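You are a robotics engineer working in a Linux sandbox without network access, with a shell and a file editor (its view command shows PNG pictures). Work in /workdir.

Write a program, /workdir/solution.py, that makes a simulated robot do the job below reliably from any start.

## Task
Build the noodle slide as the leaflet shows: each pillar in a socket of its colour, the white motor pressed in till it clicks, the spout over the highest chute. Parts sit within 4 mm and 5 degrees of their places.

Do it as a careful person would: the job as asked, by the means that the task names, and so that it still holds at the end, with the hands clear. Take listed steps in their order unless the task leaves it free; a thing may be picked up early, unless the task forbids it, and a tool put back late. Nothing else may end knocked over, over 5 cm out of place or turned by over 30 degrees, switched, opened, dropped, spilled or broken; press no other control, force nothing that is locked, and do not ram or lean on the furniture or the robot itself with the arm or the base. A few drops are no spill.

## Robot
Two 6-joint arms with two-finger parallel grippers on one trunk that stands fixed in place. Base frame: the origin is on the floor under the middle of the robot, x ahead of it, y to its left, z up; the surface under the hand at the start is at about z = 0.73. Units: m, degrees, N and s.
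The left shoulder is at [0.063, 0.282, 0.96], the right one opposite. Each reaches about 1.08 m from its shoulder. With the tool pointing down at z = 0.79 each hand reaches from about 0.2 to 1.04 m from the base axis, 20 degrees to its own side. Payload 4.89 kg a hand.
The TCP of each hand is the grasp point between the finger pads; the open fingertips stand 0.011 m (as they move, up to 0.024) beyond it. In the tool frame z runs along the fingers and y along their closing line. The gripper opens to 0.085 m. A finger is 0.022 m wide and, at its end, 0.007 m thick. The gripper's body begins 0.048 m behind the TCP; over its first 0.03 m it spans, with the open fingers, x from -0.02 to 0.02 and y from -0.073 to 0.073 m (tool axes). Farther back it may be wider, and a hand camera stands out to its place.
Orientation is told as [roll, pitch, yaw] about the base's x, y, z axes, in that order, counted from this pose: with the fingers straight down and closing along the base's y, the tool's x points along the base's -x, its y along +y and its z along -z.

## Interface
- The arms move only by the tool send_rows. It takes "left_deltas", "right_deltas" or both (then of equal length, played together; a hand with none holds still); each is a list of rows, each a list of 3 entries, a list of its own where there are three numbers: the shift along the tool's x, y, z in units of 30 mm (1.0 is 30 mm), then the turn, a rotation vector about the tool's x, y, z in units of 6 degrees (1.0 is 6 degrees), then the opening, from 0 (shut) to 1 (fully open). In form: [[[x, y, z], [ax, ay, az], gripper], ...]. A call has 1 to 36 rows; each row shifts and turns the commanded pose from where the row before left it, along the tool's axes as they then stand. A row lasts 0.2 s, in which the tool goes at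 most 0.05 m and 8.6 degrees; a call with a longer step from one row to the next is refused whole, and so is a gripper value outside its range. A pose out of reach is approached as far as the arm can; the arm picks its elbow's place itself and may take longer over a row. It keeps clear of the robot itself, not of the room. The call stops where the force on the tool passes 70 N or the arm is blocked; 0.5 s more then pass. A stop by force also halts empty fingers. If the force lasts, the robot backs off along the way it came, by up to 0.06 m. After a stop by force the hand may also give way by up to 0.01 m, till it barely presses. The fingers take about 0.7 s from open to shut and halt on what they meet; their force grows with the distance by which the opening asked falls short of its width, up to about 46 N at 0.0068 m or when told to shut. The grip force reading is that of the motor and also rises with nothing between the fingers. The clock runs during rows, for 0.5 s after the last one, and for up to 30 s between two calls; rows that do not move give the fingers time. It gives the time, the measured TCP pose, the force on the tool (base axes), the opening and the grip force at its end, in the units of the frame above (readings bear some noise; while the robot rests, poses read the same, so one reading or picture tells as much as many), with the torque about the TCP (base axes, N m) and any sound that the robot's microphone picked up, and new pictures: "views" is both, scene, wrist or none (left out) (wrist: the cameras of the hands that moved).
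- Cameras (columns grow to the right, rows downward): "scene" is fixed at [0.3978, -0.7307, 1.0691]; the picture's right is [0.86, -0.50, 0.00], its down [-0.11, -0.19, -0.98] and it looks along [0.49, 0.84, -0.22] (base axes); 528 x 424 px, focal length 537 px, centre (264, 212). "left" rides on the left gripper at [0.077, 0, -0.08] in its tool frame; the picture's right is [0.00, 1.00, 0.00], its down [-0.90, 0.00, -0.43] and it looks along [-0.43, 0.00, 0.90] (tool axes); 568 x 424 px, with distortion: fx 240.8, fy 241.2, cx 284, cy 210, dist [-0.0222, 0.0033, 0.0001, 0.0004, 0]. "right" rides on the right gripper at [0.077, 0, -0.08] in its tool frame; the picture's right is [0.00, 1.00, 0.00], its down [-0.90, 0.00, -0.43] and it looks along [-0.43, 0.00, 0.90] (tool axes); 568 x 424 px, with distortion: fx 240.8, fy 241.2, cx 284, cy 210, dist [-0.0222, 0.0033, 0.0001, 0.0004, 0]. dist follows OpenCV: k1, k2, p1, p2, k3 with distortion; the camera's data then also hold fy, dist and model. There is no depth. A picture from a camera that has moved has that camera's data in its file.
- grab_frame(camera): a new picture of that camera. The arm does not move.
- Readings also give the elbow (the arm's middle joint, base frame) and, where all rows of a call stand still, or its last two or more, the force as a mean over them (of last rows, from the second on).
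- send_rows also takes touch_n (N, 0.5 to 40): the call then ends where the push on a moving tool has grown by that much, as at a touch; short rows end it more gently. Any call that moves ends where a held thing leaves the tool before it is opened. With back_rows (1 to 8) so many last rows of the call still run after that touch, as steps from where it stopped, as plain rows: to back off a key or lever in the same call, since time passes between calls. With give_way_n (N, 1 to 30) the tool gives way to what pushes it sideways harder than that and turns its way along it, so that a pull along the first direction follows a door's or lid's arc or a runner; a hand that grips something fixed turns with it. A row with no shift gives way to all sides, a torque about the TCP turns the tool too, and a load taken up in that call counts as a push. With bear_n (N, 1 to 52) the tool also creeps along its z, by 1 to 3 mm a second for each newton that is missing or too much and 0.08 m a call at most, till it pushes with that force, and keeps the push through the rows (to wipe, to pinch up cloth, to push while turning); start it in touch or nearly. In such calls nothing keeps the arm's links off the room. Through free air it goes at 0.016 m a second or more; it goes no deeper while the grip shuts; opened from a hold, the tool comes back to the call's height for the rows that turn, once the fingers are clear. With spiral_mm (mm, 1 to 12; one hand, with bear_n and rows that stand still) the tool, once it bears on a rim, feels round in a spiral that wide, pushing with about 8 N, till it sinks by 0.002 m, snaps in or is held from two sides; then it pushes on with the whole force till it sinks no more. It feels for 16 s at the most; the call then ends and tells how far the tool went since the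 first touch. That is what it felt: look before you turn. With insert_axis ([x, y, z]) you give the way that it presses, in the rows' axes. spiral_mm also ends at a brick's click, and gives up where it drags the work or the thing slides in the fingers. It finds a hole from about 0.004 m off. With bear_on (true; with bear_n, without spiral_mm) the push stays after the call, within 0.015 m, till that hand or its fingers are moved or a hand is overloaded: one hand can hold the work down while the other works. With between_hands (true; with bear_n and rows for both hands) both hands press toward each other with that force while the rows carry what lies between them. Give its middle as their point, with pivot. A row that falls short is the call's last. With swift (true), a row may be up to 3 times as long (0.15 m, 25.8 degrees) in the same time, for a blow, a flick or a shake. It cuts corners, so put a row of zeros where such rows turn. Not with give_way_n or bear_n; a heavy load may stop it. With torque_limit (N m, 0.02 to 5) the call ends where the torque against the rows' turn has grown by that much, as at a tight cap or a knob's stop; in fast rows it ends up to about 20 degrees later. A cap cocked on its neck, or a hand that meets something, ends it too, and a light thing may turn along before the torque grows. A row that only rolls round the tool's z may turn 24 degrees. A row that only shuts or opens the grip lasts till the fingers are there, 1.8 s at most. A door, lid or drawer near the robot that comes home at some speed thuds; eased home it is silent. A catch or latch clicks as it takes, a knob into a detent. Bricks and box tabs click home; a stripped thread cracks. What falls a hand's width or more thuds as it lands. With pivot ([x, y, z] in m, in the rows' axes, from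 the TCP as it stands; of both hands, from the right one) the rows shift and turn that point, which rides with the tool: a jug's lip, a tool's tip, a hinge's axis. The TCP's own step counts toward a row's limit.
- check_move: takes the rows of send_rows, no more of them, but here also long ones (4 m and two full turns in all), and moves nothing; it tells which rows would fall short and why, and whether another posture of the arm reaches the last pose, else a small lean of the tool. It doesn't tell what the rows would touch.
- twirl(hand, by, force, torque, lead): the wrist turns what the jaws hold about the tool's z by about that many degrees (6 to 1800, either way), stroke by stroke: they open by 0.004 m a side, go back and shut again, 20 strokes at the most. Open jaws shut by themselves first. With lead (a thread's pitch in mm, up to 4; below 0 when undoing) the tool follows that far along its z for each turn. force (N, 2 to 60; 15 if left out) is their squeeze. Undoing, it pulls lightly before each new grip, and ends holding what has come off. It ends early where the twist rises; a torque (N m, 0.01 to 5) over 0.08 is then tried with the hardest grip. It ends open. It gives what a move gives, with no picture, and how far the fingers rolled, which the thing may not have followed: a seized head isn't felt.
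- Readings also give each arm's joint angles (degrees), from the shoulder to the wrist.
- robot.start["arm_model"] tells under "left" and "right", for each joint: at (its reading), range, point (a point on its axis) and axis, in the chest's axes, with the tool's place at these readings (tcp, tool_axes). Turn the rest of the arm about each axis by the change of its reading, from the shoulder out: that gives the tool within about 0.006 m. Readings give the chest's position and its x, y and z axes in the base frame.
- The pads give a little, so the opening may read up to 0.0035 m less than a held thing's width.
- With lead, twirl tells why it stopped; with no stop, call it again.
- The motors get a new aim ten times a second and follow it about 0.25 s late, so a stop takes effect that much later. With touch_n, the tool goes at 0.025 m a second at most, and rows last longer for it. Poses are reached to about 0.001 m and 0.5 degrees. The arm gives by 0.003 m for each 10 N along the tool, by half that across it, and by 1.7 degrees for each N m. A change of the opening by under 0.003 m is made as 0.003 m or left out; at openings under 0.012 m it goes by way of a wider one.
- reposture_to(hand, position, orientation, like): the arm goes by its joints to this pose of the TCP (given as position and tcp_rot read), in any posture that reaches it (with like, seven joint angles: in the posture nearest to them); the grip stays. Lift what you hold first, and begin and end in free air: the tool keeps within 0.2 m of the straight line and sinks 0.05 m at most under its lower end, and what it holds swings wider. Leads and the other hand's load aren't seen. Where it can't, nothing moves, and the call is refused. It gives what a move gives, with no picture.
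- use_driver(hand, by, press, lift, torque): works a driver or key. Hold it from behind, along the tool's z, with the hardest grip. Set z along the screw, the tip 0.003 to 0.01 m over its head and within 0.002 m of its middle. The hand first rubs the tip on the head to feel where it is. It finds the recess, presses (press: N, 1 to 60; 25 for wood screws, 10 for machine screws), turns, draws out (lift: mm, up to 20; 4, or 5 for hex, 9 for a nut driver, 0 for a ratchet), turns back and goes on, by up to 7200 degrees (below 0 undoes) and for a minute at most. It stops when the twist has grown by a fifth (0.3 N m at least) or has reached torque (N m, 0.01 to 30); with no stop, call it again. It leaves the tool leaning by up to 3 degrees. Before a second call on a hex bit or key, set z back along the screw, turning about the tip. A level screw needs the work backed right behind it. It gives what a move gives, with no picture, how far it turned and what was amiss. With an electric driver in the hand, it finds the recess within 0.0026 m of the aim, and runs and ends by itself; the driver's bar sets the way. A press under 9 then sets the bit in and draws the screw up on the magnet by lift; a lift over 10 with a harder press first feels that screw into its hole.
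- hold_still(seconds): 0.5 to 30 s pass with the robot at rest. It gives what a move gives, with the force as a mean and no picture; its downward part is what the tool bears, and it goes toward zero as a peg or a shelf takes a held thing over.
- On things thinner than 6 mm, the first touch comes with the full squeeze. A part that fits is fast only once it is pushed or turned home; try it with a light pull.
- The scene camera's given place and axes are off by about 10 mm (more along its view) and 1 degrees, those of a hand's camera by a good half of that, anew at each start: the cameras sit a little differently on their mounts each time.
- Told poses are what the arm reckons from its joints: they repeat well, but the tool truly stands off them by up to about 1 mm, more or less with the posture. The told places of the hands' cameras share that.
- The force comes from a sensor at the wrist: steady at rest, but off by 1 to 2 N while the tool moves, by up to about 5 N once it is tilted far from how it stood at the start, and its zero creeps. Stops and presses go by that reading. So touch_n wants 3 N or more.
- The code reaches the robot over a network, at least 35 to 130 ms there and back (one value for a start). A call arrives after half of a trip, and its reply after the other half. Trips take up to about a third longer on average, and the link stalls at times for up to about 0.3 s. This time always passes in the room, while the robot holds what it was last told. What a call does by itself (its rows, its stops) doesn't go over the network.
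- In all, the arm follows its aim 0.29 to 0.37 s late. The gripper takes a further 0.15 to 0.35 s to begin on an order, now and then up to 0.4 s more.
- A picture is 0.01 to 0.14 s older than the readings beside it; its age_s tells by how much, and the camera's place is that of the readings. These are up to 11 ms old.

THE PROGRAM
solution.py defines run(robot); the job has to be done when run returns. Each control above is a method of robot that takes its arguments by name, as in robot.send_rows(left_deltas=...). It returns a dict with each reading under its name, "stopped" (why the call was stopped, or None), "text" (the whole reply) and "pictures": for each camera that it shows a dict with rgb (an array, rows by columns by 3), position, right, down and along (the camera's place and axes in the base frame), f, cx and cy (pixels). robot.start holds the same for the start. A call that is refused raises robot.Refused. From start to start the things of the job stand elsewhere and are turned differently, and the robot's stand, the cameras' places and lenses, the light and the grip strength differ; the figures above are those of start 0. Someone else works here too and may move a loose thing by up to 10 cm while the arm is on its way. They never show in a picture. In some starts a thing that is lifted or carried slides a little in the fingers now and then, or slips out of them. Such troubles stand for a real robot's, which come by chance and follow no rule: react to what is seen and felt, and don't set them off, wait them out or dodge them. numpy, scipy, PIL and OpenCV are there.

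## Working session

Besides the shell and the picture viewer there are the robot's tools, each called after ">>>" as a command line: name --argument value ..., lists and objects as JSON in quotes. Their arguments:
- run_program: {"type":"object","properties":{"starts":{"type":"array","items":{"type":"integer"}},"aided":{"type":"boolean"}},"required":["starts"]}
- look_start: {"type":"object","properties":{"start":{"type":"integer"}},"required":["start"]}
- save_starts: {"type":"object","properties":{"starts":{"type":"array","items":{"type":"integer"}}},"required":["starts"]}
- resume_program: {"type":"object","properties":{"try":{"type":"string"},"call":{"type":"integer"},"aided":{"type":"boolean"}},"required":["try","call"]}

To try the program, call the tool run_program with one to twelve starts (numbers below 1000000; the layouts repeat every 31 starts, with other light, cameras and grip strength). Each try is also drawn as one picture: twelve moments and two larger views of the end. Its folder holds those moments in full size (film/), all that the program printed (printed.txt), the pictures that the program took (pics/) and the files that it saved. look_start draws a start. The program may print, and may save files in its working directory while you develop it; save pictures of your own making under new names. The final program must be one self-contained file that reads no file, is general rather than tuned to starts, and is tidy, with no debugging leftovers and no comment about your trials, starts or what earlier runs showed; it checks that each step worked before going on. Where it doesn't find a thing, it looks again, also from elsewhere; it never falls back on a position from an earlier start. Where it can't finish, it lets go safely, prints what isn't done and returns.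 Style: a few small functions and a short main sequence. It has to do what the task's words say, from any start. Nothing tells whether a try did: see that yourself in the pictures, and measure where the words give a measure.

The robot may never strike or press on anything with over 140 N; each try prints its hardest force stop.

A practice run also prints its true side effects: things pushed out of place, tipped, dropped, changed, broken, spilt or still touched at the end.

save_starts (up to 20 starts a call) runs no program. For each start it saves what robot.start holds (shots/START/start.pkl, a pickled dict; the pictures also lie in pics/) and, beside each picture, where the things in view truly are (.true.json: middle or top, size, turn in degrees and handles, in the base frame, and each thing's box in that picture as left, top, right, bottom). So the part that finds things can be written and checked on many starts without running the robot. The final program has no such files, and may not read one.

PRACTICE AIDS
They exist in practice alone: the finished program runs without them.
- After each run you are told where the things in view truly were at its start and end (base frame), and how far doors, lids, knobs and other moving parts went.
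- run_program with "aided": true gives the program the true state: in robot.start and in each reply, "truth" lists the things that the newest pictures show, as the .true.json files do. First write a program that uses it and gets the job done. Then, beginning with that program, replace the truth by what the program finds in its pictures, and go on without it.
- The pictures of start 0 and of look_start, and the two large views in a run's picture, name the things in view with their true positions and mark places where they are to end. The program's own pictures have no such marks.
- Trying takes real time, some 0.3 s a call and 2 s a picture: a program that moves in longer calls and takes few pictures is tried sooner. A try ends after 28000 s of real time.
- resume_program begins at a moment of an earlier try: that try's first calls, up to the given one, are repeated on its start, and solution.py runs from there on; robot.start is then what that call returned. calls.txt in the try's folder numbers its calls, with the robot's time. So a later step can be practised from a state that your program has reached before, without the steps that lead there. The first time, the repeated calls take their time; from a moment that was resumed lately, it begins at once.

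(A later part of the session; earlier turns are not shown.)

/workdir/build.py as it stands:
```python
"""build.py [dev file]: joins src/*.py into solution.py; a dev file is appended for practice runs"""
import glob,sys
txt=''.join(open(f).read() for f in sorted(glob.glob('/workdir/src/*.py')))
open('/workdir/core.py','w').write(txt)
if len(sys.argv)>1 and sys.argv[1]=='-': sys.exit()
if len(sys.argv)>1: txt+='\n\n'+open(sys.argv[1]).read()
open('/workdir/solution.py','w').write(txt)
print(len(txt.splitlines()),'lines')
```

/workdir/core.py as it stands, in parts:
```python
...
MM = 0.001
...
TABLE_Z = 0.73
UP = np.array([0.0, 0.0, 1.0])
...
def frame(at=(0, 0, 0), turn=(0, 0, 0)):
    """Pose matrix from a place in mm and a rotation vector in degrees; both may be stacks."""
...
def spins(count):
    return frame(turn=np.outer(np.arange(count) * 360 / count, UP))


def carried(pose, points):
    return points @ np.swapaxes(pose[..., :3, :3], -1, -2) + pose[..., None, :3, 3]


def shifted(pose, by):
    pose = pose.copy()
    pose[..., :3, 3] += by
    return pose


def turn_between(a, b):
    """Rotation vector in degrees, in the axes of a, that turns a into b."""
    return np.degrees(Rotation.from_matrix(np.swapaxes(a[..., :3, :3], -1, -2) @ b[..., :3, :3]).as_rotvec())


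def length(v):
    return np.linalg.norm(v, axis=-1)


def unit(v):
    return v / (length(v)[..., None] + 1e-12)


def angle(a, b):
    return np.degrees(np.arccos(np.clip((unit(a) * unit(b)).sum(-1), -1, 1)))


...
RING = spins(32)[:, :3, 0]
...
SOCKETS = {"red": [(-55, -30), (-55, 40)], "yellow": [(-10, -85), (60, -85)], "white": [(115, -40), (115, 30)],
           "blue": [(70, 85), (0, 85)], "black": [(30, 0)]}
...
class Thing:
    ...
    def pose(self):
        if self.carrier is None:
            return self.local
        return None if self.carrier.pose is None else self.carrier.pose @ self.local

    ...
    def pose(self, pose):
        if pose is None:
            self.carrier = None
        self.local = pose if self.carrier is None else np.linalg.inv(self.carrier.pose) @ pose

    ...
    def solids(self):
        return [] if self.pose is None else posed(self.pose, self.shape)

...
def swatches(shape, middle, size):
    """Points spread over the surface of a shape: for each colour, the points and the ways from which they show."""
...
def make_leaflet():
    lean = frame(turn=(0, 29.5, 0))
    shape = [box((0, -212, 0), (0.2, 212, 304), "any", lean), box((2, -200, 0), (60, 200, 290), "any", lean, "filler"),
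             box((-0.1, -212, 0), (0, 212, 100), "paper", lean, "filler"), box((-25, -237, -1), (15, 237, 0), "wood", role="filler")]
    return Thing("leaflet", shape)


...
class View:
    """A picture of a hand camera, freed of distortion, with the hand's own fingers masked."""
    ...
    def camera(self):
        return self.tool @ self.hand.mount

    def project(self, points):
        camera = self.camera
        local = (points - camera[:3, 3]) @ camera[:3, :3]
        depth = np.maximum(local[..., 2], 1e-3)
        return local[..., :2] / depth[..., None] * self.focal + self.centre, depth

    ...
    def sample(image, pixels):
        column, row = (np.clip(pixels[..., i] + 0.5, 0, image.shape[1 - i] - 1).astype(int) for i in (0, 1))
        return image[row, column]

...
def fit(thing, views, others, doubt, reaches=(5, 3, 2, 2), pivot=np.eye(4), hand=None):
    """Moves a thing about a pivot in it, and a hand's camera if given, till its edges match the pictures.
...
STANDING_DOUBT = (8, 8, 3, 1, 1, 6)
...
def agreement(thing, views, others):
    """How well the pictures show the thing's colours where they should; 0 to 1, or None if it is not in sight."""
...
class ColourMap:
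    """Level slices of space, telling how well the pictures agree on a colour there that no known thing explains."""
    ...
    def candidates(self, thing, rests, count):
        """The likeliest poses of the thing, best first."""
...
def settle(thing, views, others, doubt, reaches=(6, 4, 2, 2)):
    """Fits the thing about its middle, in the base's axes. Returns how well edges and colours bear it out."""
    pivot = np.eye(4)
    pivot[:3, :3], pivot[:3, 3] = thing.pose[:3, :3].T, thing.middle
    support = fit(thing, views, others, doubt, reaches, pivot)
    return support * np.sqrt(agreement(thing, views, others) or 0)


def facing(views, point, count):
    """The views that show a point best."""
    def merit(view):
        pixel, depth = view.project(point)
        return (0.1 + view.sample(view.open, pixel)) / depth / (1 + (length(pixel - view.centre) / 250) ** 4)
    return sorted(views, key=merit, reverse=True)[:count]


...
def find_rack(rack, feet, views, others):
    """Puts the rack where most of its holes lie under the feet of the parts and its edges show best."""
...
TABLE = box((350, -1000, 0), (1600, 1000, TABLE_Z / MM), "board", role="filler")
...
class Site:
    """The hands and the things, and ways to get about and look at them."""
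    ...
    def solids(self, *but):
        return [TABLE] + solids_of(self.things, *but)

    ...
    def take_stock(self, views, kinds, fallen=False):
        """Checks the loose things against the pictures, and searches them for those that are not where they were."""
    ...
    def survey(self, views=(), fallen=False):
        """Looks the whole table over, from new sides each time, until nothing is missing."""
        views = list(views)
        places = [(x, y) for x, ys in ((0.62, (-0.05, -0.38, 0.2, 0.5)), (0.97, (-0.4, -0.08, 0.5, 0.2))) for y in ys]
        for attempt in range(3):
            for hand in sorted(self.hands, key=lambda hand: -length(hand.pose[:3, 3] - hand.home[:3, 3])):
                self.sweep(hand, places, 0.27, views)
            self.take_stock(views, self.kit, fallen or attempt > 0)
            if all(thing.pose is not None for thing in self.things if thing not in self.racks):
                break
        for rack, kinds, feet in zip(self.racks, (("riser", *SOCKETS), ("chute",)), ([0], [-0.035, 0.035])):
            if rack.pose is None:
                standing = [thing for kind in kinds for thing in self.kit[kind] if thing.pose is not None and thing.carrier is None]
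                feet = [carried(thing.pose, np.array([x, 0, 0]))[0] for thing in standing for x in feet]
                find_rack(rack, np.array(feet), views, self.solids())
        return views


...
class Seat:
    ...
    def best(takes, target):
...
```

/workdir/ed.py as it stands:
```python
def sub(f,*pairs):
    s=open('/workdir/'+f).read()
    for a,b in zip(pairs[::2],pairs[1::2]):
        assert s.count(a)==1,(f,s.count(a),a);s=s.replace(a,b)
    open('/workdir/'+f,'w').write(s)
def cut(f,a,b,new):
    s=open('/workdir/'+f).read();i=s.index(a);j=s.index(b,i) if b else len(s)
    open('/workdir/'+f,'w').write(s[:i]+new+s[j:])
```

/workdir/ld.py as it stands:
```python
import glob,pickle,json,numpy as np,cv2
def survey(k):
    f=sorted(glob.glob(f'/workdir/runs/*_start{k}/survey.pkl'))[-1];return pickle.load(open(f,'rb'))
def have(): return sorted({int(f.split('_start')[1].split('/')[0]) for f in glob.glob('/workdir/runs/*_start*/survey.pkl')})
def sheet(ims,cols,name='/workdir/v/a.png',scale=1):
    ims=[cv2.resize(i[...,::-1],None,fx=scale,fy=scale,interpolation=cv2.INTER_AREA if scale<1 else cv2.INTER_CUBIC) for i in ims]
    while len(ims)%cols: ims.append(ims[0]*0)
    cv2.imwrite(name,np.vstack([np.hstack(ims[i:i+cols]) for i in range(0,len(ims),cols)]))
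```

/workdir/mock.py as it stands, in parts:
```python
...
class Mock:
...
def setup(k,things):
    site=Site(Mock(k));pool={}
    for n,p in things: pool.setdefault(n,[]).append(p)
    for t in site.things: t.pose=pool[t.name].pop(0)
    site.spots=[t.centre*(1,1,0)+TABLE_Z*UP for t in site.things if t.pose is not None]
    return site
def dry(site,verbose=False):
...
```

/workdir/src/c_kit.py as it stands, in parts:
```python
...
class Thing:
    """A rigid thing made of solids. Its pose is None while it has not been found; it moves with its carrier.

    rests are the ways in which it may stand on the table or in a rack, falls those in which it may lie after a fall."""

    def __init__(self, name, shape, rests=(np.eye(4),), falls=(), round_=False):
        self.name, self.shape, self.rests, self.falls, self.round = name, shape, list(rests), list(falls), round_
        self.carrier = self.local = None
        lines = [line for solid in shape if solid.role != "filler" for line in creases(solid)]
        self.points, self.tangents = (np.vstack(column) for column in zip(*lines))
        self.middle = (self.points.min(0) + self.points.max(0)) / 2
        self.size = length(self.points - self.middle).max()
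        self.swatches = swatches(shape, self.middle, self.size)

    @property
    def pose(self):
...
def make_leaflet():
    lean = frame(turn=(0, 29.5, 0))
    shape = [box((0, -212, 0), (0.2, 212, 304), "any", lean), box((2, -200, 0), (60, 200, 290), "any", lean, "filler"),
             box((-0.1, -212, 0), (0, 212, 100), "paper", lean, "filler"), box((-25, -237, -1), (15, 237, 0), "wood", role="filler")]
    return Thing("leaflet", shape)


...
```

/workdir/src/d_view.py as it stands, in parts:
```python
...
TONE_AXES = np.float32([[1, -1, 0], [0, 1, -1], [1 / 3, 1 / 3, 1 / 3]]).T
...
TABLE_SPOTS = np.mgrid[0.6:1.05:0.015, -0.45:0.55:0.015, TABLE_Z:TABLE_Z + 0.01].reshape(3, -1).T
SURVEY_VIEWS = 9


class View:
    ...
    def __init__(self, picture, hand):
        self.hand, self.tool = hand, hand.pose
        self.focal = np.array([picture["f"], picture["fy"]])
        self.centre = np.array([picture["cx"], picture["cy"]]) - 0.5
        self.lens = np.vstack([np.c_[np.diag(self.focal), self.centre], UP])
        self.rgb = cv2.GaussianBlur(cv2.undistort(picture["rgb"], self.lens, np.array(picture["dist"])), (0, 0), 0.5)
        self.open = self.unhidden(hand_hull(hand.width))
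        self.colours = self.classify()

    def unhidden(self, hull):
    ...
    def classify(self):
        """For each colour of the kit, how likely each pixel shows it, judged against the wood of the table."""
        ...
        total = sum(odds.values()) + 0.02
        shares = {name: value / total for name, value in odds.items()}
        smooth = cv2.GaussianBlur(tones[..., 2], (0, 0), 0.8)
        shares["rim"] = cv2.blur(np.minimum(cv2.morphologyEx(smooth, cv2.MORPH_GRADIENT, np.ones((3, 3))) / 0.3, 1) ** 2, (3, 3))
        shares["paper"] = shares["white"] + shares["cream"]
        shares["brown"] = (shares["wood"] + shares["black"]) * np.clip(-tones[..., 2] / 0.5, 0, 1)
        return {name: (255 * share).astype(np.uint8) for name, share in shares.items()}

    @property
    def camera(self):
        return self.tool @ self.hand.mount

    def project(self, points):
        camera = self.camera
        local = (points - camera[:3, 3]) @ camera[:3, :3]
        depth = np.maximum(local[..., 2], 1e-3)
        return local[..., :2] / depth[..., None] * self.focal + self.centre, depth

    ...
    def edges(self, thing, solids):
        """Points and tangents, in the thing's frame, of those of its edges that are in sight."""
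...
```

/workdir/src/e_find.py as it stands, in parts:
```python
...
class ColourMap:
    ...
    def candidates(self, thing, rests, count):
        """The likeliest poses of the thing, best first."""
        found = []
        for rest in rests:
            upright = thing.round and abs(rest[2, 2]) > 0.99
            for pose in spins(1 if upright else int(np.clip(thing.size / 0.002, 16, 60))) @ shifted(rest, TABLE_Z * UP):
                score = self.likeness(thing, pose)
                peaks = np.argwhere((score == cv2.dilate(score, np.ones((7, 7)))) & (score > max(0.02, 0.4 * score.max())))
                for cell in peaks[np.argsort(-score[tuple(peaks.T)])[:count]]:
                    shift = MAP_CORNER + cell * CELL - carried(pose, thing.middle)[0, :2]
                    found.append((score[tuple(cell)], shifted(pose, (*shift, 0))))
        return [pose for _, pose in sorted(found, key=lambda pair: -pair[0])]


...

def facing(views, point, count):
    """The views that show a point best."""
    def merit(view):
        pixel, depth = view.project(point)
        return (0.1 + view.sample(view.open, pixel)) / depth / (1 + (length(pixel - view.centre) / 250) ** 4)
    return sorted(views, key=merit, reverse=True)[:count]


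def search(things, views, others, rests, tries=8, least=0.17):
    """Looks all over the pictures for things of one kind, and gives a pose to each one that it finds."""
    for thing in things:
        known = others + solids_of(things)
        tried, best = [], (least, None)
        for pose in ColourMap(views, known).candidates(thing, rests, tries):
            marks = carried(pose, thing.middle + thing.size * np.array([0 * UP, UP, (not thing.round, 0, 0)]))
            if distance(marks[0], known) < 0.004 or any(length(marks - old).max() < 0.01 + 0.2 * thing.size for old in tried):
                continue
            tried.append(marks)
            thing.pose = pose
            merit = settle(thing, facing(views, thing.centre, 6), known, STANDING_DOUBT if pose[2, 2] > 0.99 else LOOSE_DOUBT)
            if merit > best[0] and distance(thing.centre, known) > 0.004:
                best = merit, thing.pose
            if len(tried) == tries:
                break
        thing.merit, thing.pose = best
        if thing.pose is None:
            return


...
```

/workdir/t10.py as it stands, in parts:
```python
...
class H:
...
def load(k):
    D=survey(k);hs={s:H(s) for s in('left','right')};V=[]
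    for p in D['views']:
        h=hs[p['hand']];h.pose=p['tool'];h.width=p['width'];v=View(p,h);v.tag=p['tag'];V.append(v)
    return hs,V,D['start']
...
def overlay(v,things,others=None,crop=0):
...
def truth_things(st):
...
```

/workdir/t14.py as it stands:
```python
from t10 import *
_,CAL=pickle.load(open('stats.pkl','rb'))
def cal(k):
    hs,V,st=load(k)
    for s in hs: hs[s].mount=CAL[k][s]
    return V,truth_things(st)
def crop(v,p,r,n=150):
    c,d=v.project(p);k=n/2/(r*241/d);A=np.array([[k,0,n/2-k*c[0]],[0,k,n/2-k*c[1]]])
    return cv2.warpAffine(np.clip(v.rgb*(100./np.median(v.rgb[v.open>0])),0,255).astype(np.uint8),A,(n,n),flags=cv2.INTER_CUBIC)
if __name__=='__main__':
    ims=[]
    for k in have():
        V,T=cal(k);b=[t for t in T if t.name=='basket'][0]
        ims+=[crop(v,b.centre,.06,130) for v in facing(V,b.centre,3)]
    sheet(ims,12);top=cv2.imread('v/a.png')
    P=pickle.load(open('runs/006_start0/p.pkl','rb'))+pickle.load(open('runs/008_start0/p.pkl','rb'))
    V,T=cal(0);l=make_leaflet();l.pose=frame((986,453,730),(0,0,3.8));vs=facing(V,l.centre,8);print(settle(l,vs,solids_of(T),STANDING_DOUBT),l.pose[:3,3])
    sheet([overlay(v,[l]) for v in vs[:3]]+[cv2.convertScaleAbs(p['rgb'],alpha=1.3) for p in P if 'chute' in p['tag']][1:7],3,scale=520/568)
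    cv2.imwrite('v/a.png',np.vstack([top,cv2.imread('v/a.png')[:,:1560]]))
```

```bash
cd /workdir && cat > t17.py <<'EOF'
from t10 import *
import sys
def load2(k):
    f=sorted(glob.glob(f'/workdir/runs/*_start{k}/survey2.pkl'))[-1];D=pickle.load(open(f,'rb'))
    hs={s:H(s) for s in('left','right')};V=[]
    for p in D['views']:
        h=hs[p['hand']];h.pose=p['tool'];h.width=p['width'];v=View(p,h);V.append(v)
    for s in hs: hs[s].mount=D['mounts'][s]
    return D,V
def errs(D):
    T=truth_things(D['start']);out=[]
    for t in T:
        c=[p for n,p in D['things'] if n==t.name and p is not None]
        if not c: out.append(t.name[:3]+'--');continue
        p=min(c,key=lambda p:length(carried(p,t.middle)[0]-t.centre));e=length(carried(p,t.middle)[0]-t.centre)*1e3
        a=angle(p[:3,2],t.pose[:3,2]) if t.round else length(turn_between(p,t.pose))
        out.append(f'{t.name[:3]}{e:.0f}'+(f'/{a:.0f}d' if a>2.5 else ''))
    return out
if __name__=='__main__':
    for k in map(int,sys.argv[1:]):
        D=pickle.load(open(sorted(glob.glob(f'/workdir/runs/*_start{k}/survey2.pkl'))[-1],'rb'));print(k,*errs(D))
EOF
python t17.py 6 7 8 10; cat > t18.py <<'EOF'
from t17 import *
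D,V=load2(int(sys.argv[1]));T=truth_things(D['start'])
from mock import setup
site=setup(0,D['things']);th=[t for t in site.things if t.pose is not None]
C=[t for t in T if t.name=='chute'];R=[t for t in T if t.name=='red pillar']
vs=facing(V,C[-1].centre,3)+facing(V,R[0].centre,2)+facing(V,R[1].centre,1)
sheet([overlay(v,th) for v in vs],3,scale=.9)
EOF
python t18.py 10
```

```text
6 tub1 blu1 blu1 chu2/3d whi1 whi1 chu27/7d yel1 yel1 chu1/3d red0 red1 chu2/4d ris2 ris1 bas1
7 tub1 blu1 blu1 chu3 whi0 whi1 chu3 yel1 yel2 chu3 red1 red2 chu2 ris1 ris2 bas1
8 tub0 blu1 blu0 chu2 whi1 whi1 chu1 yel0 yel1 chu2 red0 red1 chu28/175d ris1 ris1 bas0
10 tub1 blu2 blu1 chu3 whi2 whi1 chu3 yel1 yel2 chu3 red562 red1 chu70 ris1 ris1 bas1
```

View /workdir/v/a.png

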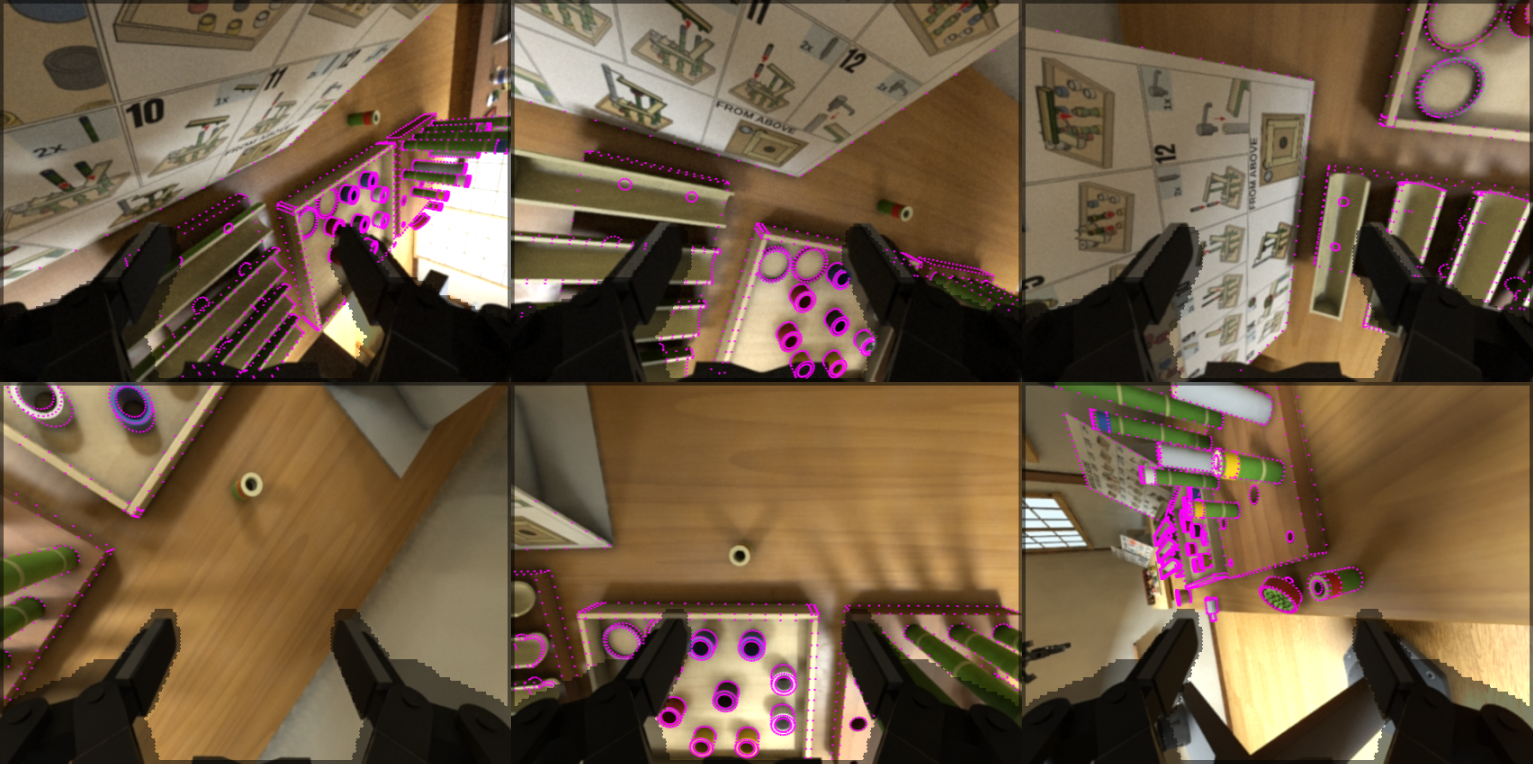

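```bash
cd /workdir && cat > t18.py <<'EOF'
from t17 import *
D,V=load2(int(sys.argv[1]));T=truth_things(D['start'])
from mock import setup
site=setup(0,D['things'])
for kind,name in(('red','red pillar'),('chute','chute')):
  for t in [t for t in T if t.name==name]:
    for th in site.kit[kind]:
        if th.pose is not None and length(th.centre-t.centre)<.035: break
    else: th=None
    known=site.solids(th)
    t0=t.pose.copy();vs=facing(V,t.centre,6)
    ag=agreement(t,vs,known);m=settle(t,vs,known,STANDING_DOUBT)
    print(name,t0[:3,3],'found' if th else 'MISSED','agree',round(ag,2),'merit',round(m,2),'moved',(t.pose-t0)[:3,3]*1e3,[round(length(v.camera[:3,3]-t.centre),2) for v in vs])
    if th is None:
        cm=ColourMap(V,known);C=cm.candidates(t,t.rests,8)
        for c in C[:10]: print('   ',c[:3,3],round(np.degrees(np.arctan2(c[1,0],c[0,0]))))
        for v in vs: print('  ',{c:int(np.mean(v.sample(v.colours[c],v.project(carried(t0,r[r[:,1]@t0[:3,:3].T@unit(v.camera[:3,3]-t.centre)>.6,0]))[0]))) if (r[:,1]@t0[:3,:3].T@unit(v.camera[:3,3]-t.centre)>.6).any() else None for c,r in t.swatches.items()},round(agreement(t,[v],known) or -1,2),round(fit(t,[v],known,(0,)*6,(2,)),2))
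EOF
python t18.py 10; python t18.py 6;python t18.py 8
```

```text
red pillar [ 0.94 -0.05  0.73] MISSED agree 0.4 merit 0.42 moved [ 0.66 -0.69 -0.26] [np.float64(0.28), np.float64(0.28), np.float64(0.3), np.float64(0.39), np.float64(0.42), np.float64(0.45)]
    [ 0.92 -0.05  0.73] 0
    [0.89 0.32 0.73] 0
    [0.89 0.34 0.73] 0
    [0.89 0.35 0.73] 0
    [0.9  0.27 0.73] 0
    [0.86 0.25 0.73] 0
    [ 0.55 -0.68  0.73] 0
   {'cream': 133, 'green': 75, 'red': 63} 0.39 0.6
   {'cream': 119, 'green': 6, 'red': 5} 0.12 0.55
   {'cream': 131, 'green': 104, 'red': 141} 0.54 0.61
   {'cream': 172, 'green': 94, 'red': 114} 0.43 0.58
   {'cream': 54, 'green': 81, 'red': 223} 0.38 0.57
   {'cream': 43, 'green': 69, 'red': 183} 0.32 0.69
red pillar [ 0.54 -0.45  0.73] found agree 0.37 merit 0.38 moved [-0.15 -0.41  0.21] [np.float64(0.22), np.float64(0.25), np.float64(0.27), np.float64(0.37), np.float64(0.5), np.float64(0.81)]
chute [0.67 0.3  0.75] found agree 0.5 merit 0.42 moved [ 0.86 -1.37 -1.62] [np.float64(0.28), np.float64(0.29), np.float64(0.29), np.float64(0.36), np.float64(0.36), np.float64(0.36)]
chute [0.74 0.3  0.75] found agree 0.5 merit 0.37 moved [ 0.98 -2.27 -1.66] [np.float64(0.33), np.float64(0.34), np.float64(0.36), np.float64(0.35), np.float64(0.39), np.float64(0.41)]
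chute [0.81 0.3  0.75] found agree 0.39 merit 0.36 moved [ 0.19 -2.07 -1.23] [np.float64(0.3), np.float64(0.29), np.float64(0.35), np.float64(0.34), np.float64(0.36), np.float64(0.39)]
chute [0.88 0.3  0.75] MISSED agree 0.34 merit 0.33 moved [ 0.58 -1.17 -1.42] [np.float64(0.25), np.float64(0.26), np.float64(0.3), np.float64(0.34), np.float64(0.38), np.float64(0.35)]
    [0.88 0.3  0.75] -94
    [0.89 0.3  0.75] -79
    [0.9  0.3  0.75] -86
    [0.89 0.28 0.75] -86
    [0.89 0.27 0.75] -79
    [0.89 0.3  0.75] -72
    [0.89 0.27 0.75] -72
    [0.88 0.35 0.75] 94
    [0.89 0.36 0.75] 79
    [0.88 0.34 0.75] 86
   {'green': 131, 'cream': 4, 'rim': 129} 0.24 0.5
   {'green': 5, 'cream': 44, 'rim': 96} 0.35 0.58
   {'green': 3, 'cream': 61, 'rim': 132} 0.37 0.56
   {'green': 6, 'cream': 18, 'rim': 142} 0.25 0.47
   {'green': 7, 'cream': 55, 'rim': 191} 0.44 0.6
   {'green': 99, 'cream': 31, 'rim': 66} 0.26 0.41
red pillar [0.47 0.06 0.73] found agree 0.47 merit 0.44 moved [ 0.13 -0.48  0.3 ] [np.float64(0.37), np.float64(0.37), np.float64(0.38), np.float64(0.36), np.float64(0.29), np.float64(0.42)]
red pillar [ 0.47 -0.35  0.73] found agree 0.42 merit 0.47 moved [-0.23 -0.13  0.66] [np.float64(0.31), np.float64(0.41), np.float64(0.48), np.float64(0.54), np.float64(0.54), np.float64(0.69)]
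chute [0.61 0.33 0.75] found agree 0.38 merit 0.38 moved [ 0.35 -0.76  0.22] [np.float64(0.21), np.float64(0.33), np.float64(0.41), np.float64(0.5), np.float64(0.61), np.float64(0.54)]
chute [0.68 0.34 0.75] found agree 0.41 merit 0.4 moved [ 0.38 -1.57  0.65] [np.float64(0.24), np.float64(0.35), np.float64(0.32), np.float64(0.38), np.float64(0.47), np.float64(0.42)]
chute [0.75 0.36 0.75] found agree 0.46 merit 0.43 moved [ 0.1  -0.88  0.29] [np.float64(0.36), np.float64(0.38), np.float64(0.35), np.float64(0.39), np.float64(0.37), np.float64(0.27)]
chute [0.82 0.37 0.75] found agree 0.47 merit 0.42 moved [ 0.6  -1.84  0.22] [np.float64(0.32), np.float64(0.35), np.float64(0.36), np.float64(0.39), np.float64(0.44), np.float64(0.62)]
red pillar [ 0.57 -0.22  0.73] found agree 0.48 merit 0.5 moved [-0.29  0.18  0.17] [np.float64(0.31), np.float64(0.36), np.float64(0.45), np.float64(0.54), np.float64(0.54), np.float64(0.49)]
red pillar [ 0.94 -0.34  0.73] found agree 0.56 merit 0.56 moved [ 0.32 -0.03  0.  ] [np.float64(0.3), np.float64(0.39), np.float64(0.51), np.float64(0.6), np.float64(0.66), np.float64(0.71)]
chute [0.71 0.32 0.75] found agree 0.59 merit 0.53 moved [ 0.54 -1.62 -0.4 ] [np.float64(0.35), np.float64(0.31), np.float64(0.36), np.float64(0.4), np.float64(0.44), np.float64(0.51)]
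chute [0.78 0.32 0.75] found agree 0.6 merit 0.55 moved [ 0.27 -1.19  0.1 ] [np.float64(0.36), np.float64(0.36), np.float64(0.38), np.float64(0.3), np.float64(0.35), np.float64(0.5)]
chute [0.85 0.32 0.75] found agree 0.63 merit 0.53 moved [ 0.42 -1.46  0.32] [np.float64(0.27), np.float64(0.33), np.float64(0.37), np.float64(0.43), np.float64(0.4), np.float64(0.6)]
chute [0.92 0.32 0.75] found agree 0.63 merit 0.49 moved [ 0.65 -0.67 -0.61] [np.float64(0.26), np.float64(0.39), np.float64(0.62), np.float64(0.64), np.float64(0.66), np.float64(0.45)]
```

```bash
cd /workdir && cat > t19.py <<'EOF'
"""offline detection on saved surveys: t19.py k k ... (n prefix = new survey)"""
from t17 import *
from t14 import cal
from mock import Mock
import core
def data(k):
    if glob.glob(f'/workdir/runs/*_start{k}/survey2.pkl'):
        D,V=load2(k);return V[:20],truth_things(D['start']),D['start']
    V,T=cal(k);return V,T,survey(k)['start']
def detect(k):
    V,T,st=data(k);site=Site(Mock(0));site.tub.pose=[t for t in T if t.name=='tub'][0].pose
    t0=time.process_time();site.take_stock(V,site.kit);site.find_racks(V)
    D=dict(start=st,things=[(t.name,t.pose) for t in site.things])
    E=errs(D);bad=[e for e in E if '--' in e or '/' in e and int(e.split('/')[1][:-1])>4 or int(e[3:].split('/')[0])>4]
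    print(k,'BAD',bad,*[f"{t.name[:3]}{int(t.merit*100) if t.pose is not None else '--'}" for t in site.things if t.pose is None or t.merit<.33],'cpu',round(time.process_time()-t0),flush=True)
    pickle.dump(D['things'],open(f'v/lay{k}.pkl','wb'))
    return site,V,T
if __name__=='__main__':
    for k in map(int,sys.argv[1:]): detect(k)
EOF
python - <<'EOF'
from ed import *
cut('src/h_site.py','        for rack, kinds, feet in zip(self.racks',None,'''        self.find_racks(views)
        return views

    def find_racks(self, views):
        for rack, kinds, feet in zip(self.racks, (("riser", *SOCKETS), ("chute",)), ([0], [-0.035, 0.035])):
            if rack.pose is None:
                standing = [thing for kind in kinds for thing in self.kit[kind] if thing.pose is not None and thing.carrier is None]
                feet = [carried(thing.pose, np.array([x, 0, 0]))[0] for thing in standing for x in feet]
                find_rack(rack, np.array(feet), views, self.solids())
''')
EOF
python build.py -; export OMP_NUM_THREADS=1 OPENBLAS_NUM_THREADS=1; (python t19.py 0 1 2 3 4 5 6 7 8 > o1.txt 2>&1 & python t19.py 9 10 12 13 17 19 23 29 30 > o2.txt 2>&1; wait); cat o1.txt o2.txt
```

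```text
0 BAD ['chu12/173d'] chu27 cpu 10
1 BAD [] cpu 10
2 BAD ['chu20', 'chu5/7d', 'chu12'] chu23 chu27 chu21 chu25 cpu 10
3 BAD ['chu22', 'red--', 'red--'] red-- red-- cpu 9
4 BAD ['chu48/178d'] bla30 chu18 cpu 10
5 BAD ['chu16/179d', 'chu27/4d', 'red130', 'chu75/4d'] lea28 bla28 blu28 whi31 red30 red-- chu25 chu24 chu-- chu-- cpu 9
6 BAD ['chu20/173d'] chu28 chu25 chu26 chu19 mot31 cpu 9
7 BAD [] bla30 cpu 8
8 BAD ['chu28/175d'] chu23 cpu 10
9 BAD [] spo32 cpu 10
10 BAD ['chu13/9d', 'chu8', 'chu5/8d', 'red562', 'chu12/179d'] lea23 red-- chu23 chu18 chu17 chu18 cpu 10
12 BAD ['red7', 'chu5/3d'] lea-- red18 cpu 10
13 BAD ['red7', 'red6', 'chu5'] red21 red20 cpu 10
17 BAD [] red26 chu32 chu26 chu26 chu24 cpu 10
19 BAD ['chu7', 'chu4/180d'] chu26 chu25 chu18 cpu 9
23 BAD [] red28 cpu 8
29 BAD ['chu5', 'red12', 'red111', 'chu6'] red22 red-- cpu 8
30 BAD ['red12'] red20 chu31 cpu 9
```

```bash
cd /workdir && python - <<'EOF'
from ed import *
sub('src/d_view.py','''        self.colours = self.classify()
''','''        self.colours, self.grain = self.classify(), self.directions()
''','''    @property
    def camera(self):''','''    def directions(self):
        """Cosine and sine of twice the direction across each pixel's edge, scaled down where that is faint."""
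        tones = cv2.GaussianBlur(np.log(self.rgb + np.float32(10)) @ TONE_AXES, (0, 0), 0.7)
        dx, dy = (cv2.Sobel(tones, -1, *order, scale=1 / 8) for order in ((1, 0), (0, 1)))
        xx, yy, xy = ((a * b) @ np.ones(3, np.float32) for a, b in ((dx, dx), (dy, dy), (dx, dy)))
        return (np.dstack([xx - yy, 2 * xy]) * (127 * self.open / (xx + yy + GRAIN ** 2))[..., None]).astype(np.int8)

    @property
    def camera(self):''','SURVEY_VIEWS = 9\n','SURVEY_VIEWS = 9\nGRAIN = 0.04\n')
sub('src/e_find.py','''def facing(views''','''def nudge(thing, views, others):
    """Slides and turns the thing a little on the table, to where its edges suit all pictures best."""
    steps = np.mgrid[-20:21:2, -20:21:2, -4:5].reshape(3, -1).T
    steps = steps[(steps[:, 2] == 0) | (not thing.round or thing.pose[2, 2] < 0.99)] * (1, 1, np.degrees(0.003 / thing.size))
    scores = np.zeros(len(steps))
    for view in views:
        points, tangents = view.edges(thing, others + thing.solids)
        points, tangents = carried(thing.pose, points[::len(points) // 120 + 1]), tangents[::len(points) // 120 + 1] @ thing.pose[:3, :3].T
        pixels = view.project(points)[0]
        moves = [np.array([MM, 0, 0]), np.array([0, MM, 0]), np.radians(np.cross(UP, points - thing.centre)), MM * tangents]
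        *slopes, along = (view.project(points + move)[0] - pixels for move in moves)
        doubled = 2 * np.arctan2(along[:, 1], along[:, 0])
        grain = view.sample(view.grain, pixels + np.tensordot(steps, slopes, 1))
        scores -= grain[..., 0] @ np.cos(doubled) + grain[..., 1] @ np.sin(doubled)
    x, y, turn = steps[scores.argmax()]
    thing.pose = shifted(frame((x, y, 0), turn * UP) @ shifted(thing.pose, -thing.centre), thing.centre)


def facing(views''','''            merit = settle(thing, facing(views, thing.centre, 6), known, STANDING''','''            nudge(thing, facing(views, thing.centre, 6), known)
            merit = settle(thing, facing(views, thing.centre, 6), known, STANDING''')
EOF
python build.py -; export OMP_NUM_THREADS=1 OPENBLAS_NUM_THREADS=1; cat > det.sh <<'EOF'
export OMP_NUM_THREADS=1 OPENBLAS_NUM_THREADS=1; python build.py -
(python t19.py 0 1 2 3 4 5 6 7 8 > o1.txt 2>&1 & python t19.py 9 10 12 13 17 19 23 29 30 > o2.txt 2>&1; wait); cat o1.txt o2.txt
EOF
sh det.sh
```

```text
0 BAD [] cpu 11
1 BAD [] cpu 11
2 BAD [] cpu 10
3 BAD [] cpu 11
4 BAD [] bla29 cpu 11
5 BAD ['chu9/175d'] bla28 blu28 whi31 red30 red30 chu26 cpu 11
6 BAD [] mot32 cpu 11
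7 BAD [] bla30 cpu 13
8 BAD [] cpu 12
9 BAD [] cpu 11
10 BAD [] bla32 chu31 cpu 11
12 BAD ['chu--', 'chu--', 'chu--', 'chu--'] lea18 red21 chu-- chu-- chu-- chu-- chu-- cpu 7
13 BAD ['chu5'] cpu 11
17 BAD [] red26 cpu 10
19 BAD [] cpu 10
23 BAD [] cpu 11
29 BAD [] cpu 11
30 BAD [] cpu 11
```

```bash
cd /workdir && cat > t20.py <<'EOF'
from t19 import *
k=int(sys.argv[1]);V,T,st=data(k);l=make_leaflet();known=[TABLE]+T[0].solids
C=ColourMap(V,known).candidates(l,l.rests,8);res=[]
for c in C[:14]:
    l.pose=c;vs=facing(V,l.centre,6);nudge(l,vs,known);m=settle(l,vs,known,STANDING_DOUBT);print(c[:3,3],round(np.degrees(np.arctan2(c[1,0],c[0,0]))),round(m,2),round(agreement(l,vs,known) or 0,2),l.pose[:3,3]);res.append((m,l.pose))
l.pose=max(res,key=lambda r:r[0])[1];vs=facing(V,np.array([1,.4,.85]),3)
sheet([overlay(v,[l]) for v in vs]+[np.dstack([v.colours['paper']]*3) for v in vs],3,scale=.7)
EOF
python t20.py 12
```

```text
[ 0.85 -0.13  0.73] -162 0.14 0.37 [ 0.85 -0.12  0.73]
[ 0.94 -0.06  0.73] -132 0.11 0.42 [ 0.94 -0.08  0.73]
[0.9  0.35 0.73] 66 0.17 0.52 [0.92 0.32 0.73]
[0.91 0.36 0.73] 60 0.16 0.48 [0.91 0.33 0.73]
[0.9  0.35 0.73] 60 0.14 0.49 [0.89 0.32 0.73]
[0.93 0.13 0.73] -66 0.13 0.26 [0.92 0.14 0.73]
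[0.91 0.37 0.73] 54 0.12 0.45 [0.91 0.35 0.73]
[0.91 0.32 0.73] 72 0.23 0.53 [0.93 0.31 0.73]
[0.74 0.38 0.73] -6 0.18 0.58 [0.73 0.38 0.73]
[0.73 0.36 0.73] -6 0.14 0.49 [0.73 0.38 0.73]
[0.73 0.34 0.73] -6 0.17 0.49 [0.72 0.34 0.73]
[0.92 0.34 0.73] 66 0.19 0.53 [0.92 0.32 0.73]
[0.76 0.21 0.73] 6 0.15 0.47 [0.77 0.23 0.73]
[0.93 0.31 0.73] 78 0.23 0.53 [0.93 0.31 0.73]
```

View /workdir/v/a.png

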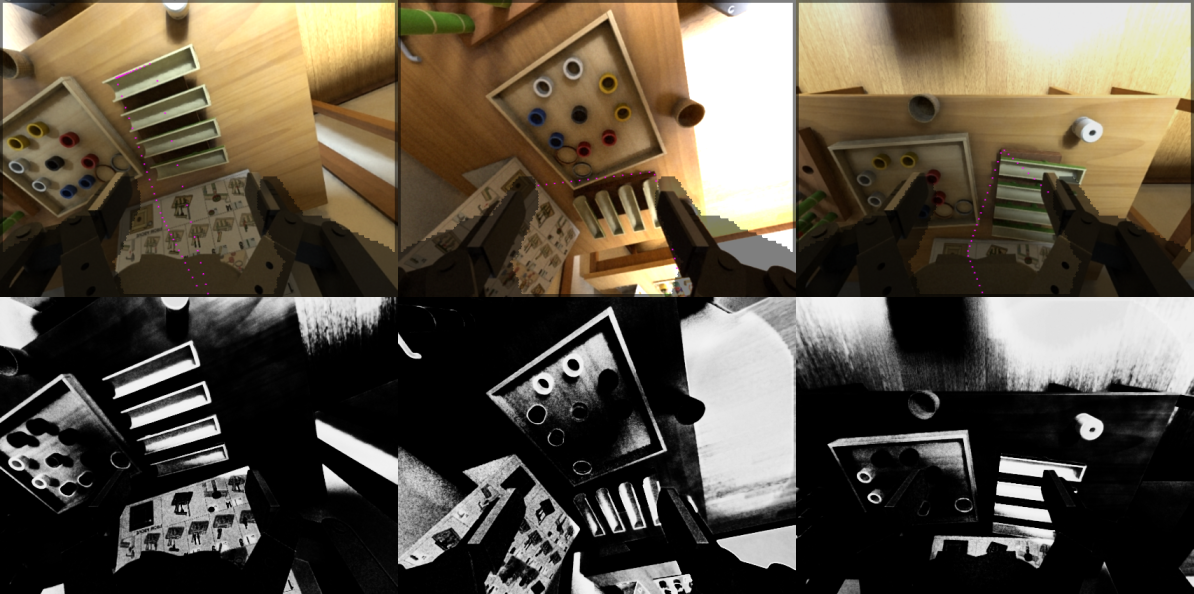

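```bash
cd /workdir && python - <<'EOF'
import pickle,glob,numpy as np
for k in (0,1,2,3,4,5,6,7,8,9,10,12,13,17,19,23,29,30):
    L=dict(pickle.load(open(f'v/lay{k}.pkl','rb')))
    f=lambda n:'--' if L[n] is None else f"{L[n][0,3]:.2f},{L[n][1,3]:.2f},{np.degrees(np.arctan2(L[n][1,0],L[n][0,0])):.0f}"
    t=lambda n:'' if L[n] is None else f"/t{np.degrees(np.arccos(L[n][2,2])):.0f}z{L[n][2,3]*1e3-730:.0f}"
    print(k,*[n[:4]+' '+f(n)+(t(n) if n in('spout','dish') else '') for n in('leaflet','tub','chute rack','pillar rack','motor','spout','dish')])
EOF
```

```text
0 leaf 0.98,0.46,4 tub 0.78,0.18,6 chut 0.82,0.44,-0 pill 0.87,-0.15,0 moto 0.61,0.44,-0 spou 0.57,-0.06,70/t90z16 dish 0.71,0.00,58/t43z17
1 leaf 0.90,0.25,5 tub 0.62,-0.01,-90 chut 0.70,0.25,1 pill 0.86,-0.34,3 moto 0.51,0.27,-0 spou 0.71,-0.39,-5/t0z28 dish 0.68,-0.54,0/t1z14
2 leaf 0.99,0.44,-3 tub 0.77,0.16,-89 chut 0.74,0.48,10 pill 0.90,-0.14,-1 moto 0.53,0.16,-0 spou 0.62,-0.31,13/t90z13 dish 0.75,-0.34,-0/t1z14
3 leaf 0.96,0.21,-1 tub 0.67,-0.04,-93 chut 0.78,0.28,-178 pill 0.82,-0.36,-0 moto 0.59,0.30,-0 spou 0.56,-0.56,91/t84z7 dish 0.69,-0.51,-0/t0z17
4 leaf 1.07,0.36,-12 tub 0.85,0.12,-90 chut 0.88,0.42,-180 pill 0.96,-0.20,-2 moto 0.64,0.57,1 spou 0.73,-0.10,-92/t1z29 dish 0.72,-0.34,-0/t1z16
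5 leaf 0.99,0.33,2 tub 0.77,0.06,-89 chut 0.83,0.33,-3 pill 0.87,-0.24,1 moto 0.61,0.42,-0 spou 0.79,-0.50,162/t91z12 dish 0.64,-0.41,-0/t1z15
6 leaf 0.92,0.30,-8 tub 0.68,0.04,-95 chut 0.71,0.35,-168 pill 0.77,-0.28,6 moto 0.52,0.44,1 spou 0.70,-0.43,-75/t90z14 dish 0.80,-0.49,-0/t1z15
7 leaf 0.96,0.17,11 tub 0.71,-0.05,-91 chut 0.76,0.23,-5 pill 0.88,-0.34,0 moto 0.61,0.42,-1 spou 0.58,-0.44,99/t91z15 dish 0.81,-0.51,-0/t1z16
8 leaf 1.00,0.34,0 tub 0.74,0.02,-74 chut 0.82,0.32,1 pill 0.87,-0.31,4 moto 0.64,0.41,0 spou 0.63,-0.24,-86/t0z29 dish 0.95,-0.26,-0/t1z15
9 leaf 0.95,0.43,-0 tub 0.76,0.06,-179 chut 0.75,0.43,-175 pill 0.81,-0.21,2 moto 0.56,0.49,0 spou 0.57,-0.07,-127/t91z15 dish 0.67,-0.39,-0/t1z14
10 leaf 0.94,0.34,1 tub 0.72,0.01,-90 chut 0.78,0.30,2 pill 0.83,-0.31,-0 moto 0.73,0.47,4 spou 0.50,-0.01,79/t89z13 dish 0.54,-0.35,-174/t40z13
12 leaf 0.92,0.32,69 tub 0.83,0.13,-86 chut -- pill 0.92,-0.21,-0 moto 0.67,0.55,-0 spou 1.03,-0.17,66/t91z12 dish 0.69,-0.36,-40/t39z14
13 leaf 0.99,0.23,2 tub 0.70,-0.01,-93 chut 0.81,0.26,180 pill 0.87,-0.31,-0 moto 0.62,0.36,-0 spou 0.59,-0.21,-60/t90z15 dish 0.85,-0.48,0/t0z17
17 leaf 0.92,0.37,9 tub 0.68,0.08,-90 chut 0.69,0.39,-175 pill 0.77,-0.25,0 moto 0.49,0.43,1 spou 0.45,-0.28,59/t89z13 dish 0.86,-0.35,0/t0z14
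19 leaf 0.97,0.37,-0 tub 0.70,0.06,-88 chut 0.81,0.34,1 pill 0.82,-0.24,-2 moto 0.58,0.50,0 spou 1.01,-0.18,153/t91z13 dish 0.59,-0.42,0/t0z18
23 leaf 1.05,0.44,-2 tub 0.84,0.18,-97 chut 0.85,0.45,0 pill 0.92,-0.16,-0 moto 0.64,0.42,0 spou 0.63,-0.33,83/t90z15 dish 0.99,-0.17,-0/t1z15
29 leaf 1.04,0.31,-1 tub 0.77,0.01,-90 chut 0.84,0.33,0 pill 0.85,-0.29,0 moto 0.73,0.46,1 spou 0.59,-0.43,-16/t89z13 dish 0.70,-0.49,0/t1z17
30 leaf 1.05,0.21,-3 tub 0.85,-0.02,-95 chut 0.85,0.27,-4 pill 0.92,-0.35,-0 moto 0.74,0.44,-2 spou 0.65,-0.15,-89/t90z16 dish 0.77,-0.51,0/t1z16
```

```bash
cd /workdir && python - <<'EOF'
from ed import *
sub('src/c_kit.py','''    rests are the ways in which it may stand on the table or in a rack, falls those in which it may lie after a fall."""

    def __init__(self, name, shape, rests=(np.eye(4),), falls=(), round_=False):
        self.name, self.shape, self.rests, self.falls, self.round = name, shape, list(rests), list(falls), round_
''','''    rests are the ways in which it may stand on the table or in a rack, falls those in which it may lie after a fall;
    leeway is how far from those it may be turned about the vertical."""

    def __init__(self, name, shape, rests=(np.eye(4),), falls=(), round_=False, leeway=180):
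        self.name, self.shape, self.round = name, shape, round_
        self.rests, self.falls, self.leeway = list(rests), list(falls), leeway
''','return Thing("leaflet", shape)','return Thing("leaflet", shape, leeway=45)')
sub('src/e_find.py','''            for pose in spins(1 if upright else int(np.clip(thing.size / 0.002, 16, 60))) @ shifted(rest, TABLE_Z * UP):
''','''            turns = spins(1 if upright else int(np.clip(thing.size / 0.002, 16, 60)))
            for pose in turns[angle(turns[:, :3, 0], RING[0]) <= thing.leeway] @ shifted(rest, TABLE_Z * UP):
''')
EOF
python build.py -; export OMP_NUM_THREADS=1 OPENBLAS_NUM_THREADS=1; python t19.py 12 5
cat > t16.py <<'EOF'
from mock import *
from t19 import data,glob,truth_things,survey
def layout(k):
    L=pickle.load(open(f'v/lay{k}.pkl','rb'));f=glob.glob(f'/workdir/runs/*_start{k}/survey2.pkl')
    TT=truth_things(pickle.load(open(f[-1],'rb'))['start'] if f else survey(k)['start'])
    return setup(k,[(t.name,t.pose) for t in TT]+[(n,p) for n,p in L if n not in {t.name for t in TT}])
if __name__=='__main__':
  for k in map(int,sys.argv[1:]):
    t0=time.time();o=dry(layout(k),True);print(k,*[x for x in o if 'FAIL' in x or '>' in x or 'NOWAY' in x or '/6' in x or '(' in x],round(time.time()-t0),flush=True)
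EOF
cat > pl.sh <<'EOF'
export OMP_NUM_THREADS=1 OPENBLAS_NUM_THREADS=1; python build.py -
(python t16.py 0 1 2 3 4 5 6 7 8 > o1.txt 2>&1 & python t16.py 9 10 12 13 17 19 23 29 30 > o2.txt 2>&1; wait); cat o1.txt o2.txt
EOF
sh pl.sh
```

```text
12 BAD [] lea28 red21 cpu 10
5 BAD ['chu9/175d'] bla28 blu28 whi31 red30 red30 chu26 cpu 11
0 11
1 10
2 spo:r40/50>riser>[30]l0/0[29] 14
3 spo:FAIL 12
4 chu:FAIL ris:r60/60[30] spo:l16/15>riser>[26]l50/50[28](7s) 17
5 spo:r41/50>riser>[33]l0/0[29](3s) 13
6 spo:FAIL 12
7 spo:r41/50>black p>[25]r30/30[29] 13
8 12
9 12
10 spo:r14/75>black p>[32]r30/30[30](3s) 14
12 red:FAIL chu:FAIL spo:FAIL 11
13 spo:l40/50>riser>[34]l0/0[29](4s) 14
17 spo:r39/50>riser>[34]l0/0[29](4s) 16
19 spo:FAIL 13
23 chu:FAIL spo:FAIL 13
29 red:FAIL spo:r39/50>riser>[41]l30/30[32](3s) 13
30 red:FAIL chu:FAIL spo:FAIL 12
```

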